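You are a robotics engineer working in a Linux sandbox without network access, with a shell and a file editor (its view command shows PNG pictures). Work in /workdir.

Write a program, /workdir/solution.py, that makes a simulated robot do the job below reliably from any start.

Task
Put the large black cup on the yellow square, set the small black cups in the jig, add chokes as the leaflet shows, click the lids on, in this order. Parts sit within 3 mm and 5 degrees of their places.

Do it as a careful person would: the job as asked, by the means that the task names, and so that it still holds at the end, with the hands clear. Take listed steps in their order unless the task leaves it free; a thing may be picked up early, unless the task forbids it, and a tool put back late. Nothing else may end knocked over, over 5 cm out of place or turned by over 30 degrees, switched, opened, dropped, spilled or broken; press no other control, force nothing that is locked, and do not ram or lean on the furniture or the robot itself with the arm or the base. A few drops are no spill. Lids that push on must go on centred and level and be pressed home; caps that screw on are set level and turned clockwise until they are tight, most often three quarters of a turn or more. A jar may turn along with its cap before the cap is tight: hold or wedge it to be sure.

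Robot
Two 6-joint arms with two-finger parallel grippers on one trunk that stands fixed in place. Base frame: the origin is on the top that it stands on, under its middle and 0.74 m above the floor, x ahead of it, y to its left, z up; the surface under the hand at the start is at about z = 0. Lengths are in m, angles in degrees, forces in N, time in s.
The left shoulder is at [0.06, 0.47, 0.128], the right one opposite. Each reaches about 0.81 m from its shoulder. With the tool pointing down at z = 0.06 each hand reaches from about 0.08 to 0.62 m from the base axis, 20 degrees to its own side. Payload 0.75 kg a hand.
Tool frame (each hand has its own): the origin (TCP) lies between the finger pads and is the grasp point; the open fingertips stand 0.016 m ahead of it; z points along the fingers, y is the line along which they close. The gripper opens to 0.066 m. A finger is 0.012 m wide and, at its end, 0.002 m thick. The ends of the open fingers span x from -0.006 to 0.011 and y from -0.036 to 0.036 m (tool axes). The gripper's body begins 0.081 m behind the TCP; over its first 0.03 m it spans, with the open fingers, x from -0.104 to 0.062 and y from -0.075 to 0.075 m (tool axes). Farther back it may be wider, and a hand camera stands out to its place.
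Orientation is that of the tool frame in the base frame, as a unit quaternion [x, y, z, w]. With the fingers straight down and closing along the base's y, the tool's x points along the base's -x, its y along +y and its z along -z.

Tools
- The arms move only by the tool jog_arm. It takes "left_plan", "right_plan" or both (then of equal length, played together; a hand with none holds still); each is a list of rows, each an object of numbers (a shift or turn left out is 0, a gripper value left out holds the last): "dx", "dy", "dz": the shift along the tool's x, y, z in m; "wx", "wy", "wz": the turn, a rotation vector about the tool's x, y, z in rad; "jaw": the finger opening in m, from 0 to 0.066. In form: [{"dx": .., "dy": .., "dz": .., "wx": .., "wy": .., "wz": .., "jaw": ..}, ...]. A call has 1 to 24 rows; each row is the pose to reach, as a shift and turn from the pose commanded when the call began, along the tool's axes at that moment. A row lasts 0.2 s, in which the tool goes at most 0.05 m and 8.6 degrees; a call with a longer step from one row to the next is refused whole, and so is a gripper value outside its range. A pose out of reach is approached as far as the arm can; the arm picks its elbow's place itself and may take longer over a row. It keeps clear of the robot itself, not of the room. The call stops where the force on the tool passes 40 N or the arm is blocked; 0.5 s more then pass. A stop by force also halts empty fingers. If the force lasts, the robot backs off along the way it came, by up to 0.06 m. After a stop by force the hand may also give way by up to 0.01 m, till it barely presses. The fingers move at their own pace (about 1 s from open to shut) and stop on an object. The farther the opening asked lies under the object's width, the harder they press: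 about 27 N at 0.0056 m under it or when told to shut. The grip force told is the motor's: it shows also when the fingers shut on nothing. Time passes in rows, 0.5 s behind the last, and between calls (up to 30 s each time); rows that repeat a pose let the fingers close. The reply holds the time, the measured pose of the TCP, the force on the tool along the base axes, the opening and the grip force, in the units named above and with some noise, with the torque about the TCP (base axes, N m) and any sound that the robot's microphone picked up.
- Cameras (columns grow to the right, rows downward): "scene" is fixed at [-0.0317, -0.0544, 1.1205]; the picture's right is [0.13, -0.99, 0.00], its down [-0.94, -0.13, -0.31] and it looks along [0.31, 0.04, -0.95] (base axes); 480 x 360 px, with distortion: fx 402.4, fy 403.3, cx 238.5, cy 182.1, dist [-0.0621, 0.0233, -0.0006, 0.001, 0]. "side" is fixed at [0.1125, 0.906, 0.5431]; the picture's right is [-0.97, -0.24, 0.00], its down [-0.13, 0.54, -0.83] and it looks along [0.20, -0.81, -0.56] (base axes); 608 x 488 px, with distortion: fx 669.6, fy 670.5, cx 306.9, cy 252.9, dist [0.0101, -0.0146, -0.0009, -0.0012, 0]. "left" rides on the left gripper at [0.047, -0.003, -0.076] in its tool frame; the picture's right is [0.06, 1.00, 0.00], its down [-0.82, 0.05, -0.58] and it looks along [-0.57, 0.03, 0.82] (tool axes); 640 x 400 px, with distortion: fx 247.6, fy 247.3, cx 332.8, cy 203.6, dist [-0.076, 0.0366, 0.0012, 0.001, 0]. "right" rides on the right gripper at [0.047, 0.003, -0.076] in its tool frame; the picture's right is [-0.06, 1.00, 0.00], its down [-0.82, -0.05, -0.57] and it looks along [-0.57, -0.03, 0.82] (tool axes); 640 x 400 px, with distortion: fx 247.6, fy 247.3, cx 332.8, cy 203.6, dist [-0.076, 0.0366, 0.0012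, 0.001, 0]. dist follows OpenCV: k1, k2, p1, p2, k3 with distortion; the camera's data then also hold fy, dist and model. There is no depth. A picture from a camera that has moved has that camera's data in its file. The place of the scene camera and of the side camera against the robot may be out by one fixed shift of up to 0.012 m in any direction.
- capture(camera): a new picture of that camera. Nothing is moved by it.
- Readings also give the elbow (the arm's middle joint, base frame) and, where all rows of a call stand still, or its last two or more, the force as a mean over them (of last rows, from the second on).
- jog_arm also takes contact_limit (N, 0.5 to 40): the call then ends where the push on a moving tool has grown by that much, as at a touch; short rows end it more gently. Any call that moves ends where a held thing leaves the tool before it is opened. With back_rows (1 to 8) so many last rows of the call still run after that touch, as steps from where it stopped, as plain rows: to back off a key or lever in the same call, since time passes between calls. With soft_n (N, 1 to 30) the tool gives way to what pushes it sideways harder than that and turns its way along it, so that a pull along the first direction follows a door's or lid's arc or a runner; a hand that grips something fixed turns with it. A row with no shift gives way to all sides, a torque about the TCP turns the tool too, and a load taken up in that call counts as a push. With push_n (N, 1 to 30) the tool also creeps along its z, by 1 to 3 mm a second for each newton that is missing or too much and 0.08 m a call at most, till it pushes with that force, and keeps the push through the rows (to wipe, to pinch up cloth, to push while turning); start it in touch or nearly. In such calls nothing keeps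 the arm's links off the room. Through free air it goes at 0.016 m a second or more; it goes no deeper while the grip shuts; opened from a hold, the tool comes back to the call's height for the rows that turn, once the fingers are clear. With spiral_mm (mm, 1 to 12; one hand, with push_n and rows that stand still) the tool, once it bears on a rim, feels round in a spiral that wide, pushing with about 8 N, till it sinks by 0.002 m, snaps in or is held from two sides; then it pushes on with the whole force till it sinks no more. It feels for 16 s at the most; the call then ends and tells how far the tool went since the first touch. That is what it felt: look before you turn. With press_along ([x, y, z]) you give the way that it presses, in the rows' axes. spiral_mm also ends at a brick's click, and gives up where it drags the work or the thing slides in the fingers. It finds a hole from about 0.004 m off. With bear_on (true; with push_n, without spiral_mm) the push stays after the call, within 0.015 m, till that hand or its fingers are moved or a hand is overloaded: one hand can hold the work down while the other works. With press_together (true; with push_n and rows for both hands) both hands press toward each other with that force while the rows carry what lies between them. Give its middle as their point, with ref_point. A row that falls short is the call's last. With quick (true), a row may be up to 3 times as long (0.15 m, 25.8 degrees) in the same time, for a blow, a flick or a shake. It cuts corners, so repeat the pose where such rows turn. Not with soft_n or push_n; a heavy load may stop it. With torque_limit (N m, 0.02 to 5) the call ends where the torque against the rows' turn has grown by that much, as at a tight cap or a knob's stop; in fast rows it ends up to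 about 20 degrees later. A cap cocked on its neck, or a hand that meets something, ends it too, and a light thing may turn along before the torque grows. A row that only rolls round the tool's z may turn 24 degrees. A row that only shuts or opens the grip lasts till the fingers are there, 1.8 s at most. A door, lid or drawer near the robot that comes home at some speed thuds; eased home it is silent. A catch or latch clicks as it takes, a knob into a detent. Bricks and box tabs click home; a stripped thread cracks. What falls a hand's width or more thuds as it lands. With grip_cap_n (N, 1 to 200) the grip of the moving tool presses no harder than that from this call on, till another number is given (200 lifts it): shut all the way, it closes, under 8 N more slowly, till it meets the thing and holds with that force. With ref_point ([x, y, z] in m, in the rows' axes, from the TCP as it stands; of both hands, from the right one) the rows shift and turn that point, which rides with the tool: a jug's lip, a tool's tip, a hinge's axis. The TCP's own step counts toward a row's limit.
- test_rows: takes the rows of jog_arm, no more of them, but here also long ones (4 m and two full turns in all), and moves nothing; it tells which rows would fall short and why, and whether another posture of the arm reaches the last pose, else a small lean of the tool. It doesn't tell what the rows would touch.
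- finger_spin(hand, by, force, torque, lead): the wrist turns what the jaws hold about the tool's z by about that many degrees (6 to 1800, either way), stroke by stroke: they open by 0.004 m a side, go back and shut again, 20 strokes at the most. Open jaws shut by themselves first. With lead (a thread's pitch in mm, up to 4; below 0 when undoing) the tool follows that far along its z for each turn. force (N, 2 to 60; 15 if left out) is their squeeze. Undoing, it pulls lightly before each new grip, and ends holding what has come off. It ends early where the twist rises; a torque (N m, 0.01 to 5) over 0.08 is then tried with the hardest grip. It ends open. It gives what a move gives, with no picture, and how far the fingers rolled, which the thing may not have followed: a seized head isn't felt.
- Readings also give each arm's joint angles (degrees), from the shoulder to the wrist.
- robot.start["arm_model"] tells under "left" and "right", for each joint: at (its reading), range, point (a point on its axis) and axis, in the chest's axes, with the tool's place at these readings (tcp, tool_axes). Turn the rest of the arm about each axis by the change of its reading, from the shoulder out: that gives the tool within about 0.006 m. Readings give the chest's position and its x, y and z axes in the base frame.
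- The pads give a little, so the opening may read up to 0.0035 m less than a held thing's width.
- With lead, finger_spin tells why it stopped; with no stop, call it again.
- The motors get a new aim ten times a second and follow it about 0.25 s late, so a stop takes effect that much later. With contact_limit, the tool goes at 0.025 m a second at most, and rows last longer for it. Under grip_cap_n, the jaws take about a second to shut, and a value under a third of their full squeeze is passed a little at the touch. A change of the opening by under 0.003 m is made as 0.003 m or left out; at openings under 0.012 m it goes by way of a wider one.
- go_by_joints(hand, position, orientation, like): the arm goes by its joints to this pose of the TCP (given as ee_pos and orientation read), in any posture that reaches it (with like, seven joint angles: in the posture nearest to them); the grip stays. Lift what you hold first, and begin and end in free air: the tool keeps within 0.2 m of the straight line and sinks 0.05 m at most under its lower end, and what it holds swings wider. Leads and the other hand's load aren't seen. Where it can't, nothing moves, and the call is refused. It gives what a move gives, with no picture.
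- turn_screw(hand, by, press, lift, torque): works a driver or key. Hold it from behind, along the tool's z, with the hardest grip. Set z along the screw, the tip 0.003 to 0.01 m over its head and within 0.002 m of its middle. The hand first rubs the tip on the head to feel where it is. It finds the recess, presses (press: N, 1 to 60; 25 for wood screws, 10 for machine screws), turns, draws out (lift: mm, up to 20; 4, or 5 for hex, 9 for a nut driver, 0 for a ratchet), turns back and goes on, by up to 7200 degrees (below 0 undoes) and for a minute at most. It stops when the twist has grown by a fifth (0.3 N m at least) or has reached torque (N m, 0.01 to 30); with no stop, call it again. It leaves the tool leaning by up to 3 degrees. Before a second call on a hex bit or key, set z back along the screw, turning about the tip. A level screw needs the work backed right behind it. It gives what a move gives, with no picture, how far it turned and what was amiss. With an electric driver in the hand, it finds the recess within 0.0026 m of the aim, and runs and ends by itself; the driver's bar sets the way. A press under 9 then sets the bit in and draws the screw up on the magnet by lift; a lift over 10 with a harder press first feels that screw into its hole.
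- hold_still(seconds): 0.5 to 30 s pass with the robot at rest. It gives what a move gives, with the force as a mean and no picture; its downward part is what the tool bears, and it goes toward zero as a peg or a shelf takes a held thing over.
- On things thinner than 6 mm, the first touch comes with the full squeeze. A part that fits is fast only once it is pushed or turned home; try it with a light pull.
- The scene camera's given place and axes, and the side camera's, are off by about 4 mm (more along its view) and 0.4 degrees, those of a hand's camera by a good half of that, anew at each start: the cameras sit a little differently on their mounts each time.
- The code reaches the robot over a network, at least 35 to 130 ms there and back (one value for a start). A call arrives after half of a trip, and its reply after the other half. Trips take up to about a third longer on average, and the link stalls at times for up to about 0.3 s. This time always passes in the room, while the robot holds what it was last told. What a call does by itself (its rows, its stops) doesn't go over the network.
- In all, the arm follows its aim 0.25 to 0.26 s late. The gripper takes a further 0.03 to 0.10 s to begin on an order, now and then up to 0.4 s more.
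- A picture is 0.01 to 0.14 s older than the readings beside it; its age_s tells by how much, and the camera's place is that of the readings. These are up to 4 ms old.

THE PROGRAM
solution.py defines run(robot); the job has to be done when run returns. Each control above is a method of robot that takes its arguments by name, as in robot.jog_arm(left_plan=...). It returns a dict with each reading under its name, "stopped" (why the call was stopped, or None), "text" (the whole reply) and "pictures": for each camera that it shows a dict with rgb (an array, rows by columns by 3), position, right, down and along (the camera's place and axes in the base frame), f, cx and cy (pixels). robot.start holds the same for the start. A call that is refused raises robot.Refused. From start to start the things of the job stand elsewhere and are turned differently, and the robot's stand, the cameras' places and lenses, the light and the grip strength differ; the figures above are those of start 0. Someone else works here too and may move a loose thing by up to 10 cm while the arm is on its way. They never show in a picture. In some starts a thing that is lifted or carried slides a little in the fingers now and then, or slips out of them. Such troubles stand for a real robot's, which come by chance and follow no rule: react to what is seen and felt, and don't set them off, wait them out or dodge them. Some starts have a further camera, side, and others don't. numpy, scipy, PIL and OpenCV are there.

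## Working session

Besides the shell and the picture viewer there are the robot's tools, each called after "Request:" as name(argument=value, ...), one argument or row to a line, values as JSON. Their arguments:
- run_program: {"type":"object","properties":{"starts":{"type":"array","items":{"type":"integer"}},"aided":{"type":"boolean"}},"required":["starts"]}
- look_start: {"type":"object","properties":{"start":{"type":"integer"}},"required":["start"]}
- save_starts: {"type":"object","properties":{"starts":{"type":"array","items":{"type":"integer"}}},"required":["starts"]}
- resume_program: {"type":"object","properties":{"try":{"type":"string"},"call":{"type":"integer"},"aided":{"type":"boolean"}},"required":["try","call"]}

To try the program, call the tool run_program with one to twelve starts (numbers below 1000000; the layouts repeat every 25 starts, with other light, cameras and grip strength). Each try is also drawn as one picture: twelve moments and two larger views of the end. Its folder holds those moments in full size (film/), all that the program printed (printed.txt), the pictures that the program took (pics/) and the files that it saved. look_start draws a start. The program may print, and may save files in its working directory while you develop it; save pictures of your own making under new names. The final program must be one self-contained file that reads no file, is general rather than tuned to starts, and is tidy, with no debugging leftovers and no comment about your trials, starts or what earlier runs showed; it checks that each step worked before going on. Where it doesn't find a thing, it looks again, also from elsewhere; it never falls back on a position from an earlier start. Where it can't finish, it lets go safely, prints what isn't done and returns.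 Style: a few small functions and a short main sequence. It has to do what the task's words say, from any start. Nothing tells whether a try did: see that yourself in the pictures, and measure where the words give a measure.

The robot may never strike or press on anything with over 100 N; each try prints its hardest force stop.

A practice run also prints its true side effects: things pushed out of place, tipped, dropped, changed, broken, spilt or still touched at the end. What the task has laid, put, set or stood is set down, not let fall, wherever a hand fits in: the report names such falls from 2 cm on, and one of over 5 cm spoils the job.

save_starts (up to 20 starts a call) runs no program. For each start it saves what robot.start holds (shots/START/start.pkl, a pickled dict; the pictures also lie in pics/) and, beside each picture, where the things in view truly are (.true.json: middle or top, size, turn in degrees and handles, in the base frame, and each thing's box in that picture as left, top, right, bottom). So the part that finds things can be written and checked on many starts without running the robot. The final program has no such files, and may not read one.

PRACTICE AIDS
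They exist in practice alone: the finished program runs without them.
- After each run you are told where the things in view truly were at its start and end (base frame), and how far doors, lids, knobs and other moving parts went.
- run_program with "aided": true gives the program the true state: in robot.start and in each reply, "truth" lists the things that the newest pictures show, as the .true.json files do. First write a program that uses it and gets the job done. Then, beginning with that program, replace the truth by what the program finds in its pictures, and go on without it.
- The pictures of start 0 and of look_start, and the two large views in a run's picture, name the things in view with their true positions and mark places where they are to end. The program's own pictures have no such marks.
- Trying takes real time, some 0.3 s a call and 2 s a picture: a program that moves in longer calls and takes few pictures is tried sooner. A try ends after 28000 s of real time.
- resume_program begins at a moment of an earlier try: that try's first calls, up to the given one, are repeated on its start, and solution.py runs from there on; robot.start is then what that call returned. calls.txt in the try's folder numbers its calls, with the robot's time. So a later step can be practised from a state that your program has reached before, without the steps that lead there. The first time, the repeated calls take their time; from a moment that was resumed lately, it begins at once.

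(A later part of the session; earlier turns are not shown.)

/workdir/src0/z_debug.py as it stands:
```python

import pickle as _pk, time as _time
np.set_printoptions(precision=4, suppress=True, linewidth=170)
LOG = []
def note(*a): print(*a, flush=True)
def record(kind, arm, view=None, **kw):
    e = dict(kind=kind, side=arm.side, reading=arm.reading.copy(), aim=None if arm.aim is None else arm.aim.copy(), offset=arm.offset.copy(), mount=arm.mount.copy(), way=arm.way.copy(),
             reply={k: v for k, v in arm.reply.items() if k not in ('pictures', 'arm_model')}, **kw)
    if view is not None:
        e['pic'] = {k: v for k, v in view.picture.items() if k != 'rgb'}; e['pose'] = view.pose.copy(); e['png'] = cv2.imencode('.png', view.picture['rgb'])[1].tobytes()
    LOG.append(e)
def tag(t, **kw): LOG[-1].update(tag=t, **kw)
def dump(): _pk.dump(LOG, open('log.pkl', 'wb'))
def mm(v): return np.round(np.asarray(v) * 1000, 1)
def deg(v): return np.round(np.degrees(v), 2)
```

View /workdir/v/a.png

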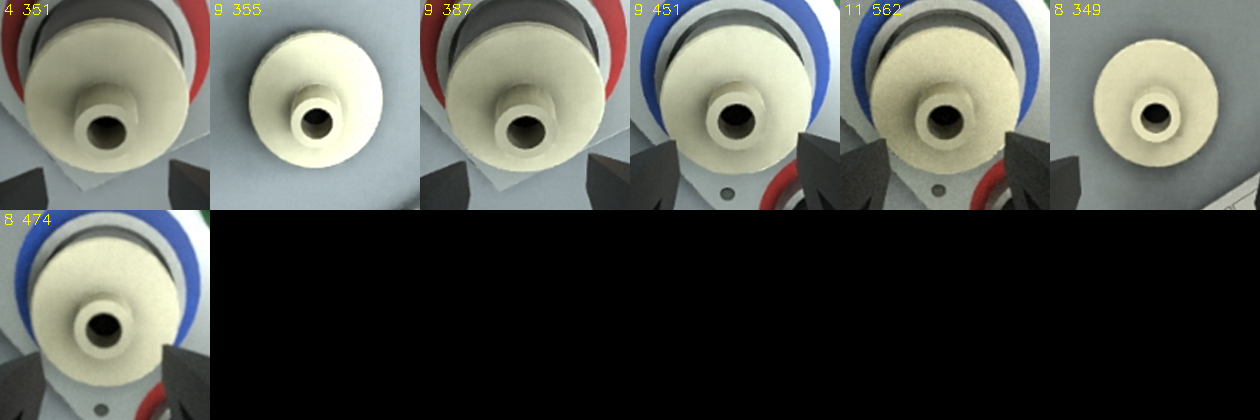

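```bash
cd /workdir; ls; wc -l src/*.py; cat build.sh; cat ev.sh
```

```text
build.sh
cal.pkl
camlib.py
dev.py
ds.py
e1.py
e2.py
e3.py
e3run.py
e4run.py
e5run.py
ed.py
ev.sh
lib0.py
mont.py
pics
probe.py
probe2.py
runs
shots
show.py
solution.py
src
src0
src1
src2
start0
stats.py
t1.py
t10.py
t11.py
t12.py
t13.py
t14.py
t15.py
t16.py
t17.py
t18.py
t19.py
t2.py
t20.py
t21.py
t22.py
t23.py
t24.py
t25.py
t26.py
t27.py
t28.py
t29.py
t3.py
t30.py
t4.py
t5.py
t6.py
t7.py
t8.py
v
vis0.py
  106 src/a_geom.py
  143 src/b_view.py
  197 src/c_things.py
  211 src/d_arm.py
   98 src/e_plan.py
  174 src/f_cell.py
  297 src/g_steps.py
   30 src/z_debug.py
 1256 total
#!/bin/sh
cat src/[a-y]_*.py src/z_debug.py > solution.py
#!/bin/sh
# summary of runs
for d in runs/$1_*; do echo "== $d: $(tail -1 $d/notes.txt) | cupoff $(grep 'cup off' $d/notes.txt | sed -E 's/.*off//; s/ +/ /g' | tr -d '\n') | snaps $(grep 'press.*snap' $d/notes.txt | awk '{print $3}' | tr '\n' ' ')"
grep -E "TROUBLE|SLID|SHORT|RELAY|refused" $d/notes.txt | sed -E 's/ +/ /g' | cut -c1-170 | head -${2:-8}; grep heard $d/notes.txt | grep -v snap | head -4; done
```

```bash
cd /workdir; cat src/a_geom.py src/b_view.py
```

```text
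"""Pot four chokes: the large cup goes on its square, then cups, chokes and lids go into the jig.

The arms are soft and read a few degrees wrong, so each is first calibrated on the jig, and every
grasp and every insertion is measured with the camera of the hand that does it.
"""
from dataclasses import dataclass
from itertools import product

import cv2
import numpy as np
from scipy.ndimage import map_coordinates
from scipy.optimize import least_squares
from scipy.spatial.transform import Rotation

RAD = np.pi / 180


class Trouble(Exception):
    """A step did not work; the caller may look again and retry."""


# ---------------------------------------------------------------- geometry

SHOULDER = {"left": np.array([0.06, 0.47, 0.128]), "right": np.array([0.06, -0.47, 0.128])}
UPPER_ARM, FOREARM, HAND = 0.30585, 0.3, 0.1998
TIPS = np.array([0.004, 0.0, 0.016])        # middle of the fingertips in the tool frame


def frame(rot=np.eye(3), at=(0, 0, 0)):
    pose = np.eye(4)
    pose[:3, :3], pose[:3, 3] = rot, at
    return pose


def shift(x=0.0, y=0.0, z=0.0):
    return frame(at=(x, y, z))


def turn(axis, angle):
    pose, (i, j) = np.eye(4), {"x": (1, 2), "y": (2, 0), "z": (0, 1)}[axis]
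    pose[i, i] = pose[j, j] = np.cos(angle)
    pose[j, i], pose[i, j] = np.sin(angle), -np.sin(angle)
    return pose


def inv(pose):
    return frame(pose[:3, :3].T, -pose[:3, :3].T @ pose[:3, 3])


def apply(pose, points):
    return np.asarray(points) @ pose[:3, :3].T + pose[:3, 3]


def twist(six):
    """The pose of a shift and a rotation vector."""
    return frame(cv2.Rodrigues(np.array(six[3:], float))[0], six[:3])


def untwist(pose):
    return np.r_[pose[:3, 3], Rotation.from_matrix(pose[:3, :3]).as_rotvec()]


def apart(one, other):
    """Level distance between two poses."""
    return np.linalg.norm(one[:2, 3] - other[:2, 3])


def circle(radius, z, count=48):
    angle = np.arange(count) * 2 * np.pi / count
    return np.c_[radius * np.cos(angle), radius * np.sin(angle), np.full(count, z)]


def grid(xs, ys, zs=(0.0,)):
    return np.stack(np.meshgrid(xs, ys, zs), -1).reshape(-1, 3)


def links(side, q):
    """Frames at the elbow, the wrist and the tool for six joint angles."""
    elbow = frame(at=SHOULDER[side]) @ turn("z", q[0]) @ turn("y", q[1]) @ shift(z=UPPER_ARM) @ turn("y", q[2])
    wrist = elbow @ shift(z=FOREARM) @ turn("z", q[3]) @ turn("y", q[4])
    return elbow, wrist, wrist @ turn("z", q[5]) @ shift(z=HAND)


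def forward(side, q):
    return links(side, q)[2]


def joints(side, pose, least_bend=0.0):
    """Joint angles for a tool pose, elbow up; where it is out of reach, the nearest to it."""
    wrist = pose[:3, 3] - HAND * pose[:3, 2] - SHOULDER[side]
    far = np.linalg.norm(wrist)
    bend = np.arccos(np.clip((far**2 - UPPER_ARM**2 - FOREARM**2) / (2 * UPPER_ARM * FOREARM), -1, np.cos(least_bend)))
    lean = np.arccos(wrist[2] / far) - np.arctan2(FOREARM * np.sin(bend), UPPER_ARM + FOREARM * np.cos(bend))
    waist = np.arctan2(wrist[1], wrist[0])
    m = (turn("z", waist) @ turn("y", lean + bend))[:3, :3].T @ pose[:3, :3]
    return np.array([waist, lean, bend, np.arctan2(m[1, 2], m[0, 2]), np.arccos(np.clip(m[2, 2], -1, 1)),
                     np.arctan2(m[2, 1], -m[2, 0])])


def facing(yaw, tilt=0.0):
    """Fingers down, camera looking toward yaw, the tips tilted that way about the closing axis."""
    return turn("z", yaw) @ turn("y", np.pi - tilt)


def bearing(side, pose):
    return np.arctan2(pose[1, 3] - SHOULDER[side][1], pose[0, 3] - SHOULDER[side][0])


# ---------------------------------------------------------------- pictures

TABLE = grid(np.arange(-0.04, 0.7, 0.005), np.arange(-0.74, 0.74, 0.005))
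HUES = {"red": 5, "yellow": 43, "green": 110, "blue": 245}


def camera_pose(picture):
    axes = np.array([picture["right"], picture["down"], picture["along"]]).T
    return frame(Rotation.from_matrix(axes).as_matrix(), picture["position"])


def sample(image, pixels):
    """The image's values at pixels; NaN outside it."""
    return map_coordinates(image, [pixels[..., 1], pixels[..., 0]], order=1, cval=np.nan)


def ramp(values, low, high):
    return np.clip((values - low) / (high - low), 0, 1)


class View:
    """A picture with its lens and its pose, scaled so that the table is a neutral grey of 1."""

    def __init__(self, picture, pose, hidden=()):
        self.picture = picture  #D
        self.pose, self.rgb = pose, picture["rgb"].astype(np.float32)
        self.focal = np.array([picture["f"], picture.get("fy", picture["f"])])
        self.middle = np.array([picture["cx"], picture["cy"]])
        self.dist = np.array(picture.get("dist", np.zeros(5)), float)
        for outline in hidden:
            cv2.fillConvexPoly(self.rgb, cv2.convexHull(self.pixels(outline).astype(np.int32)), (np.nan,) * 3)
        self.rgb /= self.table_colour()
        self.grey, self.chroma = self.rgb.mean(2), np.ptp(self.rgb, axis=2)

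    def table_colour(self):
        colours = self.colours(TABLE[::37])
        colours = colours[np.isfinite(colours[:, 0])] if np.isfinite(colours).sum() > 30 else self.rgb[:100].reshape(-1, 3)
        grey = colours.mean(1)
        plain = (np.ptp(colours, axis=1) < 0.35 * grey) & (grey > 0.6 * np.median(grey))
        return np.median(colours[plain] if plain.any() else colours, 0) + 1

    def pixels(self, points):
        """Where points of the base frame show in the picture."""
        local = (np.asarray(points) - self.pose[:3, 3]) @ self.pose[:3, :3]
        x, y = np.moveaxis(np.clip(local[..., :2] / np.maximum(local[..., 2:], 1e-3), -3, 3), -1, 0)
        k1, k2, p1, p2, k3 = self.dist
        r2 = x * x + y * y
        grow = 1 + r2 * (k1 + r2 * (k2 + r2 * k3))
        return self.middle + self.focal * np.stack([x * grow + 2 * p1 * x * y + p2 * (r2 + 2 * x * x),
                                                    y * grow + 2 * p2 * x * y + p1 * (r2 + 2 * y * y)], -1)

    def colours(self, points):
        pixels = self.pixels(points)
        return np.stack([sample(self.rgb[..., k], pixels) for k in range(3)], -1)

    def colour_name(self, points):
        """The nearest of the four colours to the mean colour at these points."""
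        mean = np.nansum(self.colours(points), 0).astype(np.float32)
        hue = cv2.cvtColor(mean[None, None], cv2.COLOR_RGB2HSV)[0, 0, 0]
        return min(HUES, key=lambda name: abs((hue - HUES[name] + 180) % 360 - 180))

    def tint(self, colour):
        r, g, b = np.moveaxis(self.rgb, 2, 0)
        if colour == "yellow":
            return np.minimum(r, g) - b
        main, one, other = {"red": (r, g, b), "green": (g, r, b), "blue": (b, r, g)}[colour]
        return main - np.maximum(one, other)

    def paint(self, kind):
        """From 0 to 1, how much each pixel looks black, pitch black, white, cream, vivid or yellow."""
        vivid = self.chroma / (self.grey + 0.15)
        if kind == "black":
            return ramp(self.grey, 0.62, 0.35) * ramp(self.chroma, 0.2, 0.1)
        if kind == "pitch":
            return ramp(self.grey, 0.42, 0.25) * ramp(self.chroma, 0.2, 0.1)
        if kind == "white":
            return ramp(self.grey, 1.15, 1.45) * ramp(vivid, 0.5, 0.3)
        if kind == "cream":
            return ramp(self.tint("yellow") / (self.grey + 0.15), 0.05, 0.13) * ramp(vivid, 0.65, 0.45) * ramp(self.grey, 0.5, 0.8)
        if kind == "vivid":
            cool = np.maximum(self.rgb[..., 1] - self.rgb[..., 0], self.rgb[..., 2] - self.rgb[..., 1]) / (self.grey + 0.15)
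            return np.maximum(ramp(vivid, 0.35, 0.55), ramp(vivid, 0.13, 0.25) * ramp(cool, 0.0, 0.08))
        return ramp(self.tint("yellow") / (self.grey + 0.15), 0.3, 0.6)

    def match(self, image, inside, outside, places, shown=0.8):
        """At each place, how well the image covers a pattern's inside points and spares its outside ones.

        Each outside point comes with alternatives; a share of the pattern, at least shown, must be in view.
        """
        def mean(values):
            seen = np.isfinite(values)
            return np.where(seen.mean(1) > shown, np.nansum(values, 1) / np.maximum(seen.sum(1), 1), np.nan)
        score = mean(sample(image, self.pixels(places[:, None] + inside)))
        likely = score > 0.3
        score[likely] -= 1.6 * mean(sample(image, self.pixels(places[likely, None, None] + outside)).min(2))
        return np.nan_to_num(score)

    def best_match(self, image, inside, outside, places, yaws):
        """The best score of a pattern over places and turns, and its pose there."""
        scores = np.array([self.match(image, apply(turn("z", yaw), inside), apply(turn("z", yaw), outside)[:, None], places, 0.6)
                           for yaw in yaws])
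        yaw, place = np.unravel_index(scores.argmax(), scores.shape)
        return scores.max(), frame(at=places[place]) @ turn("z", yaws[yaw])

    def edges(self, image, pose, points, along, outward, reach, least):
        """Near each point of a model's edge, where the image falls most toward the outward side.

        Gives the points at which it falls by at least so much, the pixels found for them and the edge's normals.
        """
        pixels = self.pixels(apply(pose, points))
        tangent = self.pixels(apply(pose, points + 1e-4 * along)) - pixels
        normals = tangent[:, ::-1] * (1, -1) / (np.linalg.norm(tangent, axis=1, keepdims=True) + 1e-12)
        normals *= np.sign(((self.pixels(apply(pose, points + 1e-4 * outward)) - pixels) * normals).sum(1))[:, None]
        steps = np.arange(-reach - 2, reach + 2.01, 0.5)
        profile = sample(image, pixels[:, None] + steps[:, None] * normals[:, None])
        fall = np.nan_to_num(profile[:, :-4] - profile[:, 4:])
        best = np.argmax(fall[:, 1:-1], 1) + 1
        before, peak, after = (fall[np.arange(len(fall)), best + k] for k in (-1, 0, 1))
        off = steps[best + 2] + np.clip(0.25 * (before - after) / np.minimum(before - 2 * peak + after, -1e-6), -0.5, 0.5)
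        ok = (peak > least) & (peak >= before) & (peak >= after)
        return points[ok], (pixels + off[:, None] * normals)[ok], normals[ok]

    def fit(self, guess, measure, doubt, reaches, slack=1.0):
        """Move a model until its edges lie on the picture's.

        measure(pose, reach) gives a list of edges; each row of doubt is a shift and turn by which the guess may be off.
        Gives the pose and the edges that agree with it within slack pixels.
        """
        move = np.zeros(6)
        for reach in reaches:
            points, found, normals = map(np.concatenate, zip(*measure(guess @ twist(move @ doubt), reach)))

            def misses(trial):
                return ((self.pixels(apply(guess @ twist(trial @ doubt), points)) - found) * normals).sum(1) / slack
            for _ in range(4):
                miss = misses(move)
                slope = np.array([misses(move + 1e-3 * unit) - miss for unit in np.eye(6)]).T / 1e-3
                weight = 1 / (1 + (miss / (0.15 + 0.15 * reach))**2)
                move -= np.linalg.solve(slope.T * weight @ slope + np.eye(6), slope.T * weight @ miss + move)
        good = abs(misses(move)) < 1
        return guess @ twist(move @ doubt), (points[good], found[good], normals[good])
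```

```bash
cd /workdir; cat src/c_things.py
```

```text
# ---------------------------------------------------------------- the things of the job

# Doubts about a part's pose, as rows of shifts and turns.
ON_TABLE = np.diag((0.006, 0.006, 0.0015, 0.005, 0.005, 0))
GRIPPED = np.diag((0.003, 0.003, 0.0005, 0.005, 0.005, 0))
IN_NEST = np.diag((0.002, 0.002, 0.004, 0.03, 0.03, 0))


def in_hand(grip):
    """A held part may slide between the pads and pivot about the line along which they close."""
    x, y, z, pads = inv(grip)[:3].T
    return np.array([np.r_[0.002 * x, 0, 0, 0], np.r_[0.003 * z, 0, 0, 0], 4 * RAD * np.r_[np.cross(pads, y), y],
                     np.r_[0.0005 * y, 0, 0, 0], 0.5 * RAD * np.r_[np.cross(pads, x), x], np.zeros(6)])


@dataclass(frozen=True)
class Shape:
    """A kind of round part, with its origin in the middle of its foot."""
    name: str
    radius: float
    height: float
    face: float         # height of the face that shows from above
    paint: str
    rings: tuple        # round edges: radius, height, facing up (1) or down (-1) or seen all round (0), outward sign
    tips: float         # height of the fingertips in a grip
    span: float         # opening in a grip
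    wide: float         # opening on the way down
    aside: float = 0.0  # distance of the grip from the axis
    sure: float = 0.5   # the share of its outline that confirms it

    def top(self):
        """Points on the face that shows from above."""
        return np.vstack([circle(0.6 * self.radius, self.face, 7), circle(0.82 * self.radius, self.face, 11)])

    def spots(self, view, places, least=0.6, shown=0.8):
        """Poses at which such a part seems to stand, the clearest first."""
        outside = np.stack([circle(self.radius + 0.007, z, 16) for z in (0, self.face)], 1)
        scores = view.match(view.paint(self.paint), self.top(), outside, places, shown)
        found = []
        while len(scores) and scores.max() > least:
            near = np.linalg.norm(places - places[scores.argmax()], axis=1) < 1.6 * self.radius
            found.append((scores.max(), frame(at=places[near & (scores > scores.max() - 0.04)].mean(0))))
            scores[near] = 0
        return found

    def contrast(self, view, guess):
        """An image that falls from the part to its surroundings."""
        if self.paint == "cream":
            own = np.ma.median(np.ma.masked_invalid(view.colours(apply(guess, self.top()))), 0).filled(1.5)
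            ratio = np.log((view.rgb + 0.15) / (own + 0.15))
            return -np.tanh(np.hypot(0.5 * ratio.mean(2), 4.3 * ratio.std(2)))      # shade counts less than hue
        return view.chroma if self.paint == "vivid" else -np.sqrt(view.grey + 0.02)

    def outline(self, view, pose):
        """The points of the round edges that show in the view, with the outward direction at each."""
        eye, radial, rows = apply(inv(pose), view.pose[:3, 3]), circle(1, 0, 64), []
        for radius, z, cap, sign in self.rings:
            points = circle(radius, z, 64)
            shown = np.isfinite(sample(view.grey, view.pixels(apply(pose, points))))
            rows.append(np.c_[points, sign * radial][shown & (cap * (eye[2] - z) * ((eye - points) * radial).sum(1) <= 0)])
        return np.hsplit(np.vstack(rows), 2)

    def fit(self, view, guess, doubt):
        """The part's pose in this view, and the share of its outline that agrees with it."""
        image, least = self.contrast(view, guess), 0.05
        pixel = np.linalg.norm(apply(guess, (0, 0, self.face)) - view.pose[:3, 3]) / view.focal[0]
        across = np.linspace(-1, 1, 13)
        for scale in (1.5, 0.5):
            trials = scale * grid(across, across, across[::2])
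            moves = (trials @ doubt[:3])[:, None]
            points, outward = self.outline(view, guess)
            moved = points + moves[..., :3] + np.cross(moves[..., 3:], points)
            step = outward * max(pixel, scale * abs(doubt[0]).max() / 10)
            inner, outer = (sample(image, view.pixels(apply(guess, moved + sign * step))) for sign in (-1, 1))
            votes = np.nan_to_num(np.clip((inner - outer) / (3 * least), 0, 1)).sum(1)
            guess = guess @ twist(moves[np.argmax(votes - 2 * (trials**2).sum(1)), 0])

        def measure(pose, reach):
            points, outward = self.outline(view, pose)
            return [view.edges(image, pose, points, np.cross((0, 0, 1), outward), outward, reach, least)]
        pose, edges = view.fit(guess, measure, doubt, (3, 2, 2), 1.5 if self.paint == "vivid" else 1.0)
        self.__dict__["edges"] = edges  #D
        return pose, len(edges[0]) / max(len(self.outline(view, pose)[0]), 24)


LARGE_CUP = Shape("large cup", 0.065, 0.125, 0.125, "pitch", ((0.0615, 0.125, 0, 1), (0.064, 0.125, 0, 1)),
                  0.105, 0.0035, 0.03, 0.0628, 0.38)
CUP = Shape("small cup", 0.026, 0.036, 0.036, "black", ((0.026, 0.036, 0, 1), (0.0238, 0.036, -1, 1)), 0.021, 0.0503, 0.066)
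CHOKE = Shape("choke", 0.0215, 0.022, 0.021, "vivid", ((0.0201, 0.0205, 1, 1), (0.0201, 0.0015, -1, 1)), 0.015, 0.042, 0.066)
LID = Shape("lid", 0.026, 0.023, 0.009, "cream", ((0.026, 0.009, 1, 1), (0.026, 0.006, -1, 1), (0.0057, 0.023, 0, -1)),
            0.0125, 0.0175, 0.045)


@dataclass(eq=False)
class Part:
    shape: Shape
    pose: np.ndarray
    colour: str = ""

    def __str__(self):
        return f"{self.colour} {self.shape.name}".strip()


PLATE_TOP, PLATE_HALF, NEST_PITCH = 0.0085, 0.1, 0.09
BAND_RADIUS, NEST_RADIUS, NEST_HEIGHT = 0.041, 0.0326, 0.0113


class Jig:
    """The jig's pose, with its origin on the plate, and its nests by colour."""

    def __init__(self, pose, nests):
        self.pose, self.nests = pose, nests

    @classmethod
    def find(cls, view):
        """The jig, where the view shows four bands of four colours; else None."""
        middles = grid((-NEST_PITCH / 2, NEST_PITCH / 2), (-NEST_PITCH / 2, NEST_PITCH / 2))
        band = circle(BAND_RADIUS - 0.004, 0, 12)
        image = cv2.dilate(view.paint("vivid"), np.ones((3, 3)))
        score, pose = view.best_match(image, np.vstack(middles[:, None] + band), np.vstack(middles[:, None] + 0.5 * band),
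                                      TABLE[np.linalg.norm(TABLE[:, :2] - (0.3, 0), axis=1) < 0.3] + (0, 0, PLATE_TOP),
                                      np.arange(-40, 41, 10) * RAD)
        nests = {view.colour_name(apply(pose, middle + band)): middle for middle in middles}
        note("jig", score, mm(pose[:3, 3]), list(nests))  #D
        return cls(pose, nests) if score > 0.5 and len(nests) == 4 else None

    def nest(self, colour, pose=None):
        return (self.pose if pose is None else pose) @ frame(at=self.nests[colour])

    def fit(self, view, doubt, reaches):
        """The jig's pose as this view shows it, from the edges of the coloured bands."""
        tints = {colour: view.tint(colour) for colour in self.nests}
        radial = circle(1, 0, 64)

        def measure(pose, reach):
            eye, edges = apply(inv(pose), view.pose[:3, 3]), []
            for colour, middle in self.nests.items():
                for radius, sign in ((BAND_RADIUS, 1), (NEST_RADIUS, -1))[:1 + (reach < 4)]:
                    over = radius * radial + (eye - middle - radius * radial) * NEST_HEIGHT / eye[2]
                    rays = radial[np.linalg.norm(over[:, :2], axis=1) > NEST_RADIUS + 0.002 + 0.001 * sign]
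                    edge = view.edges(tints[colour], pose, middle + radius * rays, np.cross((0, 0, 1), rays), sign * rays,
                                      reach, 0.1)
                    lit = sample(view.grey, edge[1] + 3 * edge[2]) > 0.55
                    edges.append([column[lit] for column in edge])
            return edges
        return view.fit(self.pose, measure, np.diag(doubt), reaches)

    def slide(self, view, most):
        """Turn a view's pose so that the bands fall roughly where its picture has them."""
        slides = np.mgrid[-most:most + 1:2, -most:most + 1:2].reshape(2, -1).T
        score = 0
        for colour in self.nests:
            band = view.pixels(apply(self.nest(colour), circle(BAND_RADIUS - 0.003, 0, 24)))
            tint = cv2.GaussianBlur(np.clip(np.nan_to_num(view.tint(colour)), 0, 0.4), (0, 0), most / 30)
            score = score + np.nan_to_num(sample(tint, band + slides[:, None])).sum(1)
        middle = view.pixels(self.pose[:3, 3]) - view.middle
        rays = [np.r_[pixel / view.focal, 1] for pixel in (middle, middle + slides[np.argmax(score)])]
        view.pose = view.pose @ frame(Rotation.align_vectors(rays[:1], rays[1:])[0].as_matrix())


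SQUARE_HALF = 0.094


def square_sides(half, count):
    """Points round a square, and the directions along and out of its sides there."""
    side = np.c_[np.full(count, half), np.linspace(-0.85, 0.85, count) * half, np.zeros(count)]
    turns = [turn("z", k * np.pi / 2) for k in range(4)]
    return [np.vstack([apply(t, row) for t in turns]) for row in (side, np.tile((0, 1, 0), (count, 1)), np.tile((1, 0, 0), (count, 1)))]


def spot_square(view):
    return view.best_match(view.paint("yellow"), square_sides(SQUARE_HALF - 0.015, 5)[0], square_sides(SQUARE_HALF + 0.01, 5)[0],
                           TABLE[::3], np.arange(-40, 41, 10) * RAD)


def fit_square(view, guess, doubt, reaches):
    image = view.tint("yellow")
    return view.fit(guess, lambda pose, reach: [view.edges(image, pose, *square_sides(SQUARE_HALF, 30), reach, 0.35)],
                    np.diag(doubt), reaches)


LEAFLET_HALF, LEAFLET_DEPTH, LEAFLET_HEIGHT = 0.21, 0.193, 0.265


def leaflet_face(across, up):
    """Points on the leaflet, from the middle of its lower edge; it leans back along x."""
    return grid(up, across)[:, [0, 1, 0]] * (LEAFLET_DEPTH, LEAFLET_HALF, LEAFLET_HEIGHT)


def spot_leaflet(view):
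    ends = grid((0.0, 0.02), (-LEAFLET_HALF - 0.02, LEAFLET_HALF + 0.02))
    return view.best_match(cv2.dilate(view.paint("white"), np.ones((3, 3))),
                           leaflet_face(np.linspace(-0.95, 0.95, 9), (0.03, 0.4, 0.75)),
                           np.vstack([grid((-0.012,), np.linspace(-0.19, 0.19, 9)), ends]),
                           TABLE[TABLE[:, 0] > 0.35][::3], np.arange(-20, 21, 4) * RAD)
```

```bash
cd /workdir; cat src/d_arm.py
```

```text
# ---------------------------------------------------------------- arms

CAMERA_PLACE = {"left": (0.047, -0.0028, -0.0757), "right": (0.047, 0.0028, -0.0757)}
JOINT_SIGNS = {"left": (-1, 1, 1, -1, 1, -1), "right": (1, 1, 1, 1, 1, 1)}
JOINT_ZEROS = (0, 11.21, -11.21, 0, -0.04, 0)           # the upper arm is cranked
STIFFNESS = np.array([43, 265, 227, 10, 37, 10])        # of the joints, in N m per rad
FINE = np.array([0.02, 1, 0.005, 1, 1, 0.1])            # their share in fine moves; the waist and the elbow stick and jump
FINGER = np.array([(0.014, -0.001, 0.018), (-0.002, -0.001, 0.018), (0.014, 0.003, 0.018), (-0.02, -0.001, -0.06),
                   (0.019, 0.026, -0.03), (0.019, 0.06, -0.04), (-0.02, 0.06, -0.06)])


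def gravity(q):
    """How hard gravity turns each joint, on a scale where 1 is the arm stretched out level."""
    pitch = q[1] + q[2]
    hand = np.sin(pitch + q[4] * np.cos(q[3]))
    outer = 0.8 * np.sin(pitch) + 0.2 * hand
    return np.array([0, 0.55 * np.sin(q[1]) + 0.45 * outer, outer, 0, hand, 0])


class Arm:
    """One arm. It learns its joints' sag and friction, and leads its aim by that much."""

    def __init__(self, robot, side):
        self.robot, self.side = robot, side
        self.offset = np.zeros(6)                       # true joint angle less its reading
        self.lead = RAD * np.array([[0, 0, 0, 0, 0, 0],                       # constant,
                                    [0, -1.4, -0.7, 0, -0.2, 0],              # times gravity,
                                    [0.28, 0.55, 0.44, 0.2, 0.15, 0.3]]).T    # times direction
        self.doubt = np.tile(np.diag([0.1, 0.4, 0.12])**2 * RAD**2, (6, 1, 1))
        self.way = np.zeros(6)                          # the direction in which each joint last turned
        self.aim = None                                 # commanded joint angles
        self.held, self.grip = None, None               # the part in the fingers, and its pose in the tool frame
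        self.heard = ""
        self.read(robot.start)
        turned = inv(self.pose) @ camera_pose(robot.start["pictures"][side])
        self.mount = self.given_mount = frame(turned[:3, :3], CAMERA_PLACE[side])

    def read(self, reply):
        """Take the joint angles from a reply, sharpened by the finer reading of the tool's place."""
        self.reply = reply  #D
        q = RAD * (np.delete(reply[self.side + "_joint angles"], 2) * JOINT_SIGNS[self.side] + JOINT_ZEROS)
        slope = self.slope(q, np.zeros(3))
        miss = reply[self.side + "_ee_pos"] - forward(self.side, q)[:3, 3]
        self.reading = q + slope.T @ np.linalg.solve(slope @ slope.T + 0.02 * np.eye(3), miss)
        self.width = reply[self.side + "_width"]
        self.heard += str(reply.get("heard") or "")

    @property
    def q(self):
        return self.reading + self.offset

    @property
    def pose(self):
        return forward(self.side, self.q)

    def holds(self):
        """Whether the opening is that of a grip on the part that should be held."""
        return abs(self.width - self.held.shape.span) < min(0.004, 0.75 * self.held.shape.span)

    def slope(self, q, point):
        """How a point of the tool frame moves with each joint."""
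        places = np.array([apply(forward(self.side, q + 1e-4 * unit), point) for unit in np.r_[np.zeros((1, 6)), np.eye(6)]])
        return (places[1:] - places[0]).T / 1e-4

    def reach(self, q, point, place):
        """Joint angles near q that bring a point of the tool frame to a place, by the joints that move finely."""
        for _ in range(2):
            slope = self.slope(q, point)
            q = q + FINE * (slope.T @ np.linalg.solve(slope * FINE @ slope.T, place - apply(forward(self.side, q), point)))
        return q

    def led(self, q, way):
        """The aim that brings the joints to q when they arrive turning this way."""
        return q - self.offset + (self.lead * np.c_[np.ones(6), gravity(q), way]).sum(1)

    def fix_aim(self):
        """Rows count from the commanded pose, so make that pose known by an absolute move on the spot."""
        self.aim, self.way = self.led(self.q, np.zeros(6)), np.zeros(6)
        pose = forward(self.side, self.aim)
        try:
            self.read(self.robot.go_by_joints(hand=self.side, position=pose[:3, 3].tolist(),
                                              orientation=Rotation.from_matrix(pose[:3, :3]).as_quat().tolist()))
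        except self.robot.Refused as why:
            note("fix_aim refused", why)  #D
            self.aim = self.reading

    def rows(self, path, step, angle):
        """How many rows each leg of a path of joint angles takes, at such a step and turn a row."""
        poses = [forward(self.side, q) for q in path]
        moves = np.array([untwist(inv(one) @ other) for one, other in zip(poses, poses[1:])]).reshape(-1, 2, 3)
        return (np.linalg.norm(moves, axis=2) / (step, angle)).max(1)

    def send(self, aims, jaw=None):
        """Play joint aims as rows, dividing steps that are too long; a stopped call raises Trouble."""
        ends = [self.aim, *aims]
        aims = [aim for one, other, rows in zip(ends, ends[1:], self.rows(ends, 0.04, 7.5 * RAD))
                for aim in np.linspace(one, other, 2 + int(rows))[1:]]
        for first in range(0, len(aims), 24):
            back = inv(forward(self.side, self.aim))
            rows = [dict(zip(("dx", "dy", "dz", "wx", "wy", "wz"), untwist(back @ forward(self.side, aim)).tolist()),
                         **({} if jaw is None else {"jaw": jaw})) for aim in aims[first:first + 24]]
            reply = self.robot.jog_arm(**{self.side + "_plan": rows})
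            self.read(reply)
            self.aim = aims[first:first + 24][-1]
            record("jog", self)  #D
            if reply["stopped"] or "out of reach" in reply["text"]:
                note("SHORT", reply["text"][-300:])  #D
                self.fix_aim()
            if reply["stopped"]:
                raise Trouble(f"the {self.side} arm stopped: {reply['stopped']}")

    def follow(self, path, jaw=None, learn=True):
        """Go through joint angles, one set a row."""
        last, aims = self.q, [self.aim]
        for q in path:
            moving = abs(q - last) > 0.07 * RAD
            self.way = np.where(moving, np.sign(q - last), self.way)
            last = np.where(moving, q, last)
            aims.append(np.where(moving, self.led(q, self.way), aims[-1]))
        self.send(aims[1:] + aims[-1:], jaw)
        if learn:
            terms = np.c_[np.ones(6), gravity(last), self.way]
            for j in np.flatnonzero(aims[-1] != aims[0]):
                self.doubt[j] += np.diag([0.05, 0, 0.02])**2 * RAD**2
                spread = self.doubt[j] @ terms[j]
                gain = spread / (terms[j] @ spread + (0.12 * RAD)**2)
                self.lead[j] += gain * np.clip(last[j] - self.q[j], -RAD, RAD)
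                self.doubt[j] -= np.outer(gain, spread)

    def run(self, path, step=0.03, jaw=None):
        """Follow a finely given path of joint angles, easing in and out, by at most step a row."""
        rows = np.r_[0, np.cumsum(self.rows(path, step, 5.5 * RAD) + 1e-6)]
        count = int(np.ceil(1.57 * rows[-1]))
        marks = rows[-1] * (0.5 - 0.5 * np.cos(np.pi * np.arange(1, count + 1) / count))
        self.follow(np.array([np.interp(marks, rows, angles) for angles in np.transpose(path)]).T, jaw)

    def glide(self, goal, step=0.015, jaw=None):
        """Go straight to a tool pose nearby."""
        start = self.pose
        move = untwist(inv(start) @ goal)
        self.run([joints(self.side, start @ twist(move * part), 15 * RAD) for part in np.linspace(0, 1, 12)], step, jaw)

    def lower(self, place, entry, beyond):
        """Line the held part's foot up just over the entry height, then sink it past its place until something bears it."""
        def step(height):
            self.follow([self.reach(self.q, self.grip[:3, 3], place + (0, 0, height))], learn=height > entry)
            note("    step", mm(height), mm((self.pose @ self.grip)[:3, 3] - place))  #D
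            return (self.pose @ self.grip)[:3, 3] - place - (0, 0, height)
        self.ease()
        step(entry + 0.006)
        for _ in range(4):
            if np.linalg.norm(step(entry + 0.003)[:2]) < 0.0006:
                break
        for height in np.arange(entry, -beyond, -0.0025):
            if step(height)[2] > 0.0045:
                break

    def press(self, q, force):
        """From the joint angles q, bear straight down on what is under the fingertips."""
        give = -force * self.slope(q, TIPS)[2] / STIFFNESS
        self.way = np.sign(give) * (abs(give) > 0.2 * RAD)
        goal = self.led(q, self.way) + give
        self.send(list(np.linspace(self.aim, goal, 4)[[1, 2, 3, 3]]))

    def ease(self):
        """Stay, but stop pushing."""
        self.way = np.zeros(6)
        self.send(list(np.linspace(self.aim, self.led(self.q, self.way), 5)[1:]))

    def set_jaw(self, jaw):
        self.send([self.aim] * 3, jaw)

    def outlines(self):
        """Boxes round the foot, the upper arm, the forearm and the hand."""
        elbow, wrist, tool = links(self.side, self.q)
        cube = 0.035 * grid((-1, 1), (-1, 1), (-1, 1))
        ends = [SHOULDER[self.side] + cube, elbow[:3, 3] + 1.5 * cube, wrist[:3, 3] + cube]
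        hand = np.vstack([grid((-0.03, 0.05), (-0.08, 0.08), (-0.12, -0.06)), grid((-0.12,), (-0.035, 0.035), (-0.16, -0.08)),
                          grid((0,), (-0.04, 0.04), (0.02,))])
        foot = np.vstack([circle(0.105, -0.125, 8), circle(0.06, 0, 8), grid((-0.2,), (-0.07, 0.07), (-0.125, -0.06))])
        return [SHOULDER[self.side] + foot, np.vstack(ends[:2]), np.vstack(ends[1:]), np.vstack([ends[2], apply(tool, hand)])]

    def look(self):
        reply = self.robot.capture(camera=self.side)
        picture = reply["pictures"][self.side]
        fingers = [apply(self.pose, (FINGER + (0, self.width / 2, 0)) * (1, sign, 1)) for sign in (1, -1)]
        view = View(picture, self.pose @ self.mount, fingers)
        record("look", self, view, truth=reply.get("truth"))  #D
        return view


def calibrate(arms, jig, sightings):
    """Fit joint offsets, camera mounts and the jig's pose to the band edges in the hands' pictures."""
    doubt = np.r_[[0.02, 0.02, 0.0005, 5 * RAD],
                  np.tile(np.r_[RAD * np.array([0.7, 0.7, 0.7, 2, 2, 3]), [0.002] * 3, [0.3 * RAD] * 3], 2)]
    rough = jig.pose

    def misses(scaled):
        x = scaled * doubt
        jig.pose = rough @ shift(*x[:3]) @ turn("z", x[3])
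        for arm, own in zip(arms, x[4:].reshape(2, 12)):
            arm.offset, arm.mount = own[:6], arm.given_mount @ twist(own[6:])
        out = [scaled]
        for arm, reading, view, (points, found, normals) in sightings:
            view.pose = forward(arm.side, reading + arm.offset) @ arm.mount
            out.append(0.3 * ((view.pixels(apply(jig.pose, points)) - found) * normals).sum(1))
        return np.concatenate(out)
    left = misses(least_squares(misses, np.zeros(len(doubt)), loss="soft_l1").x)[len(doubt):] / 0.3
    return np.median(abs(left))
```

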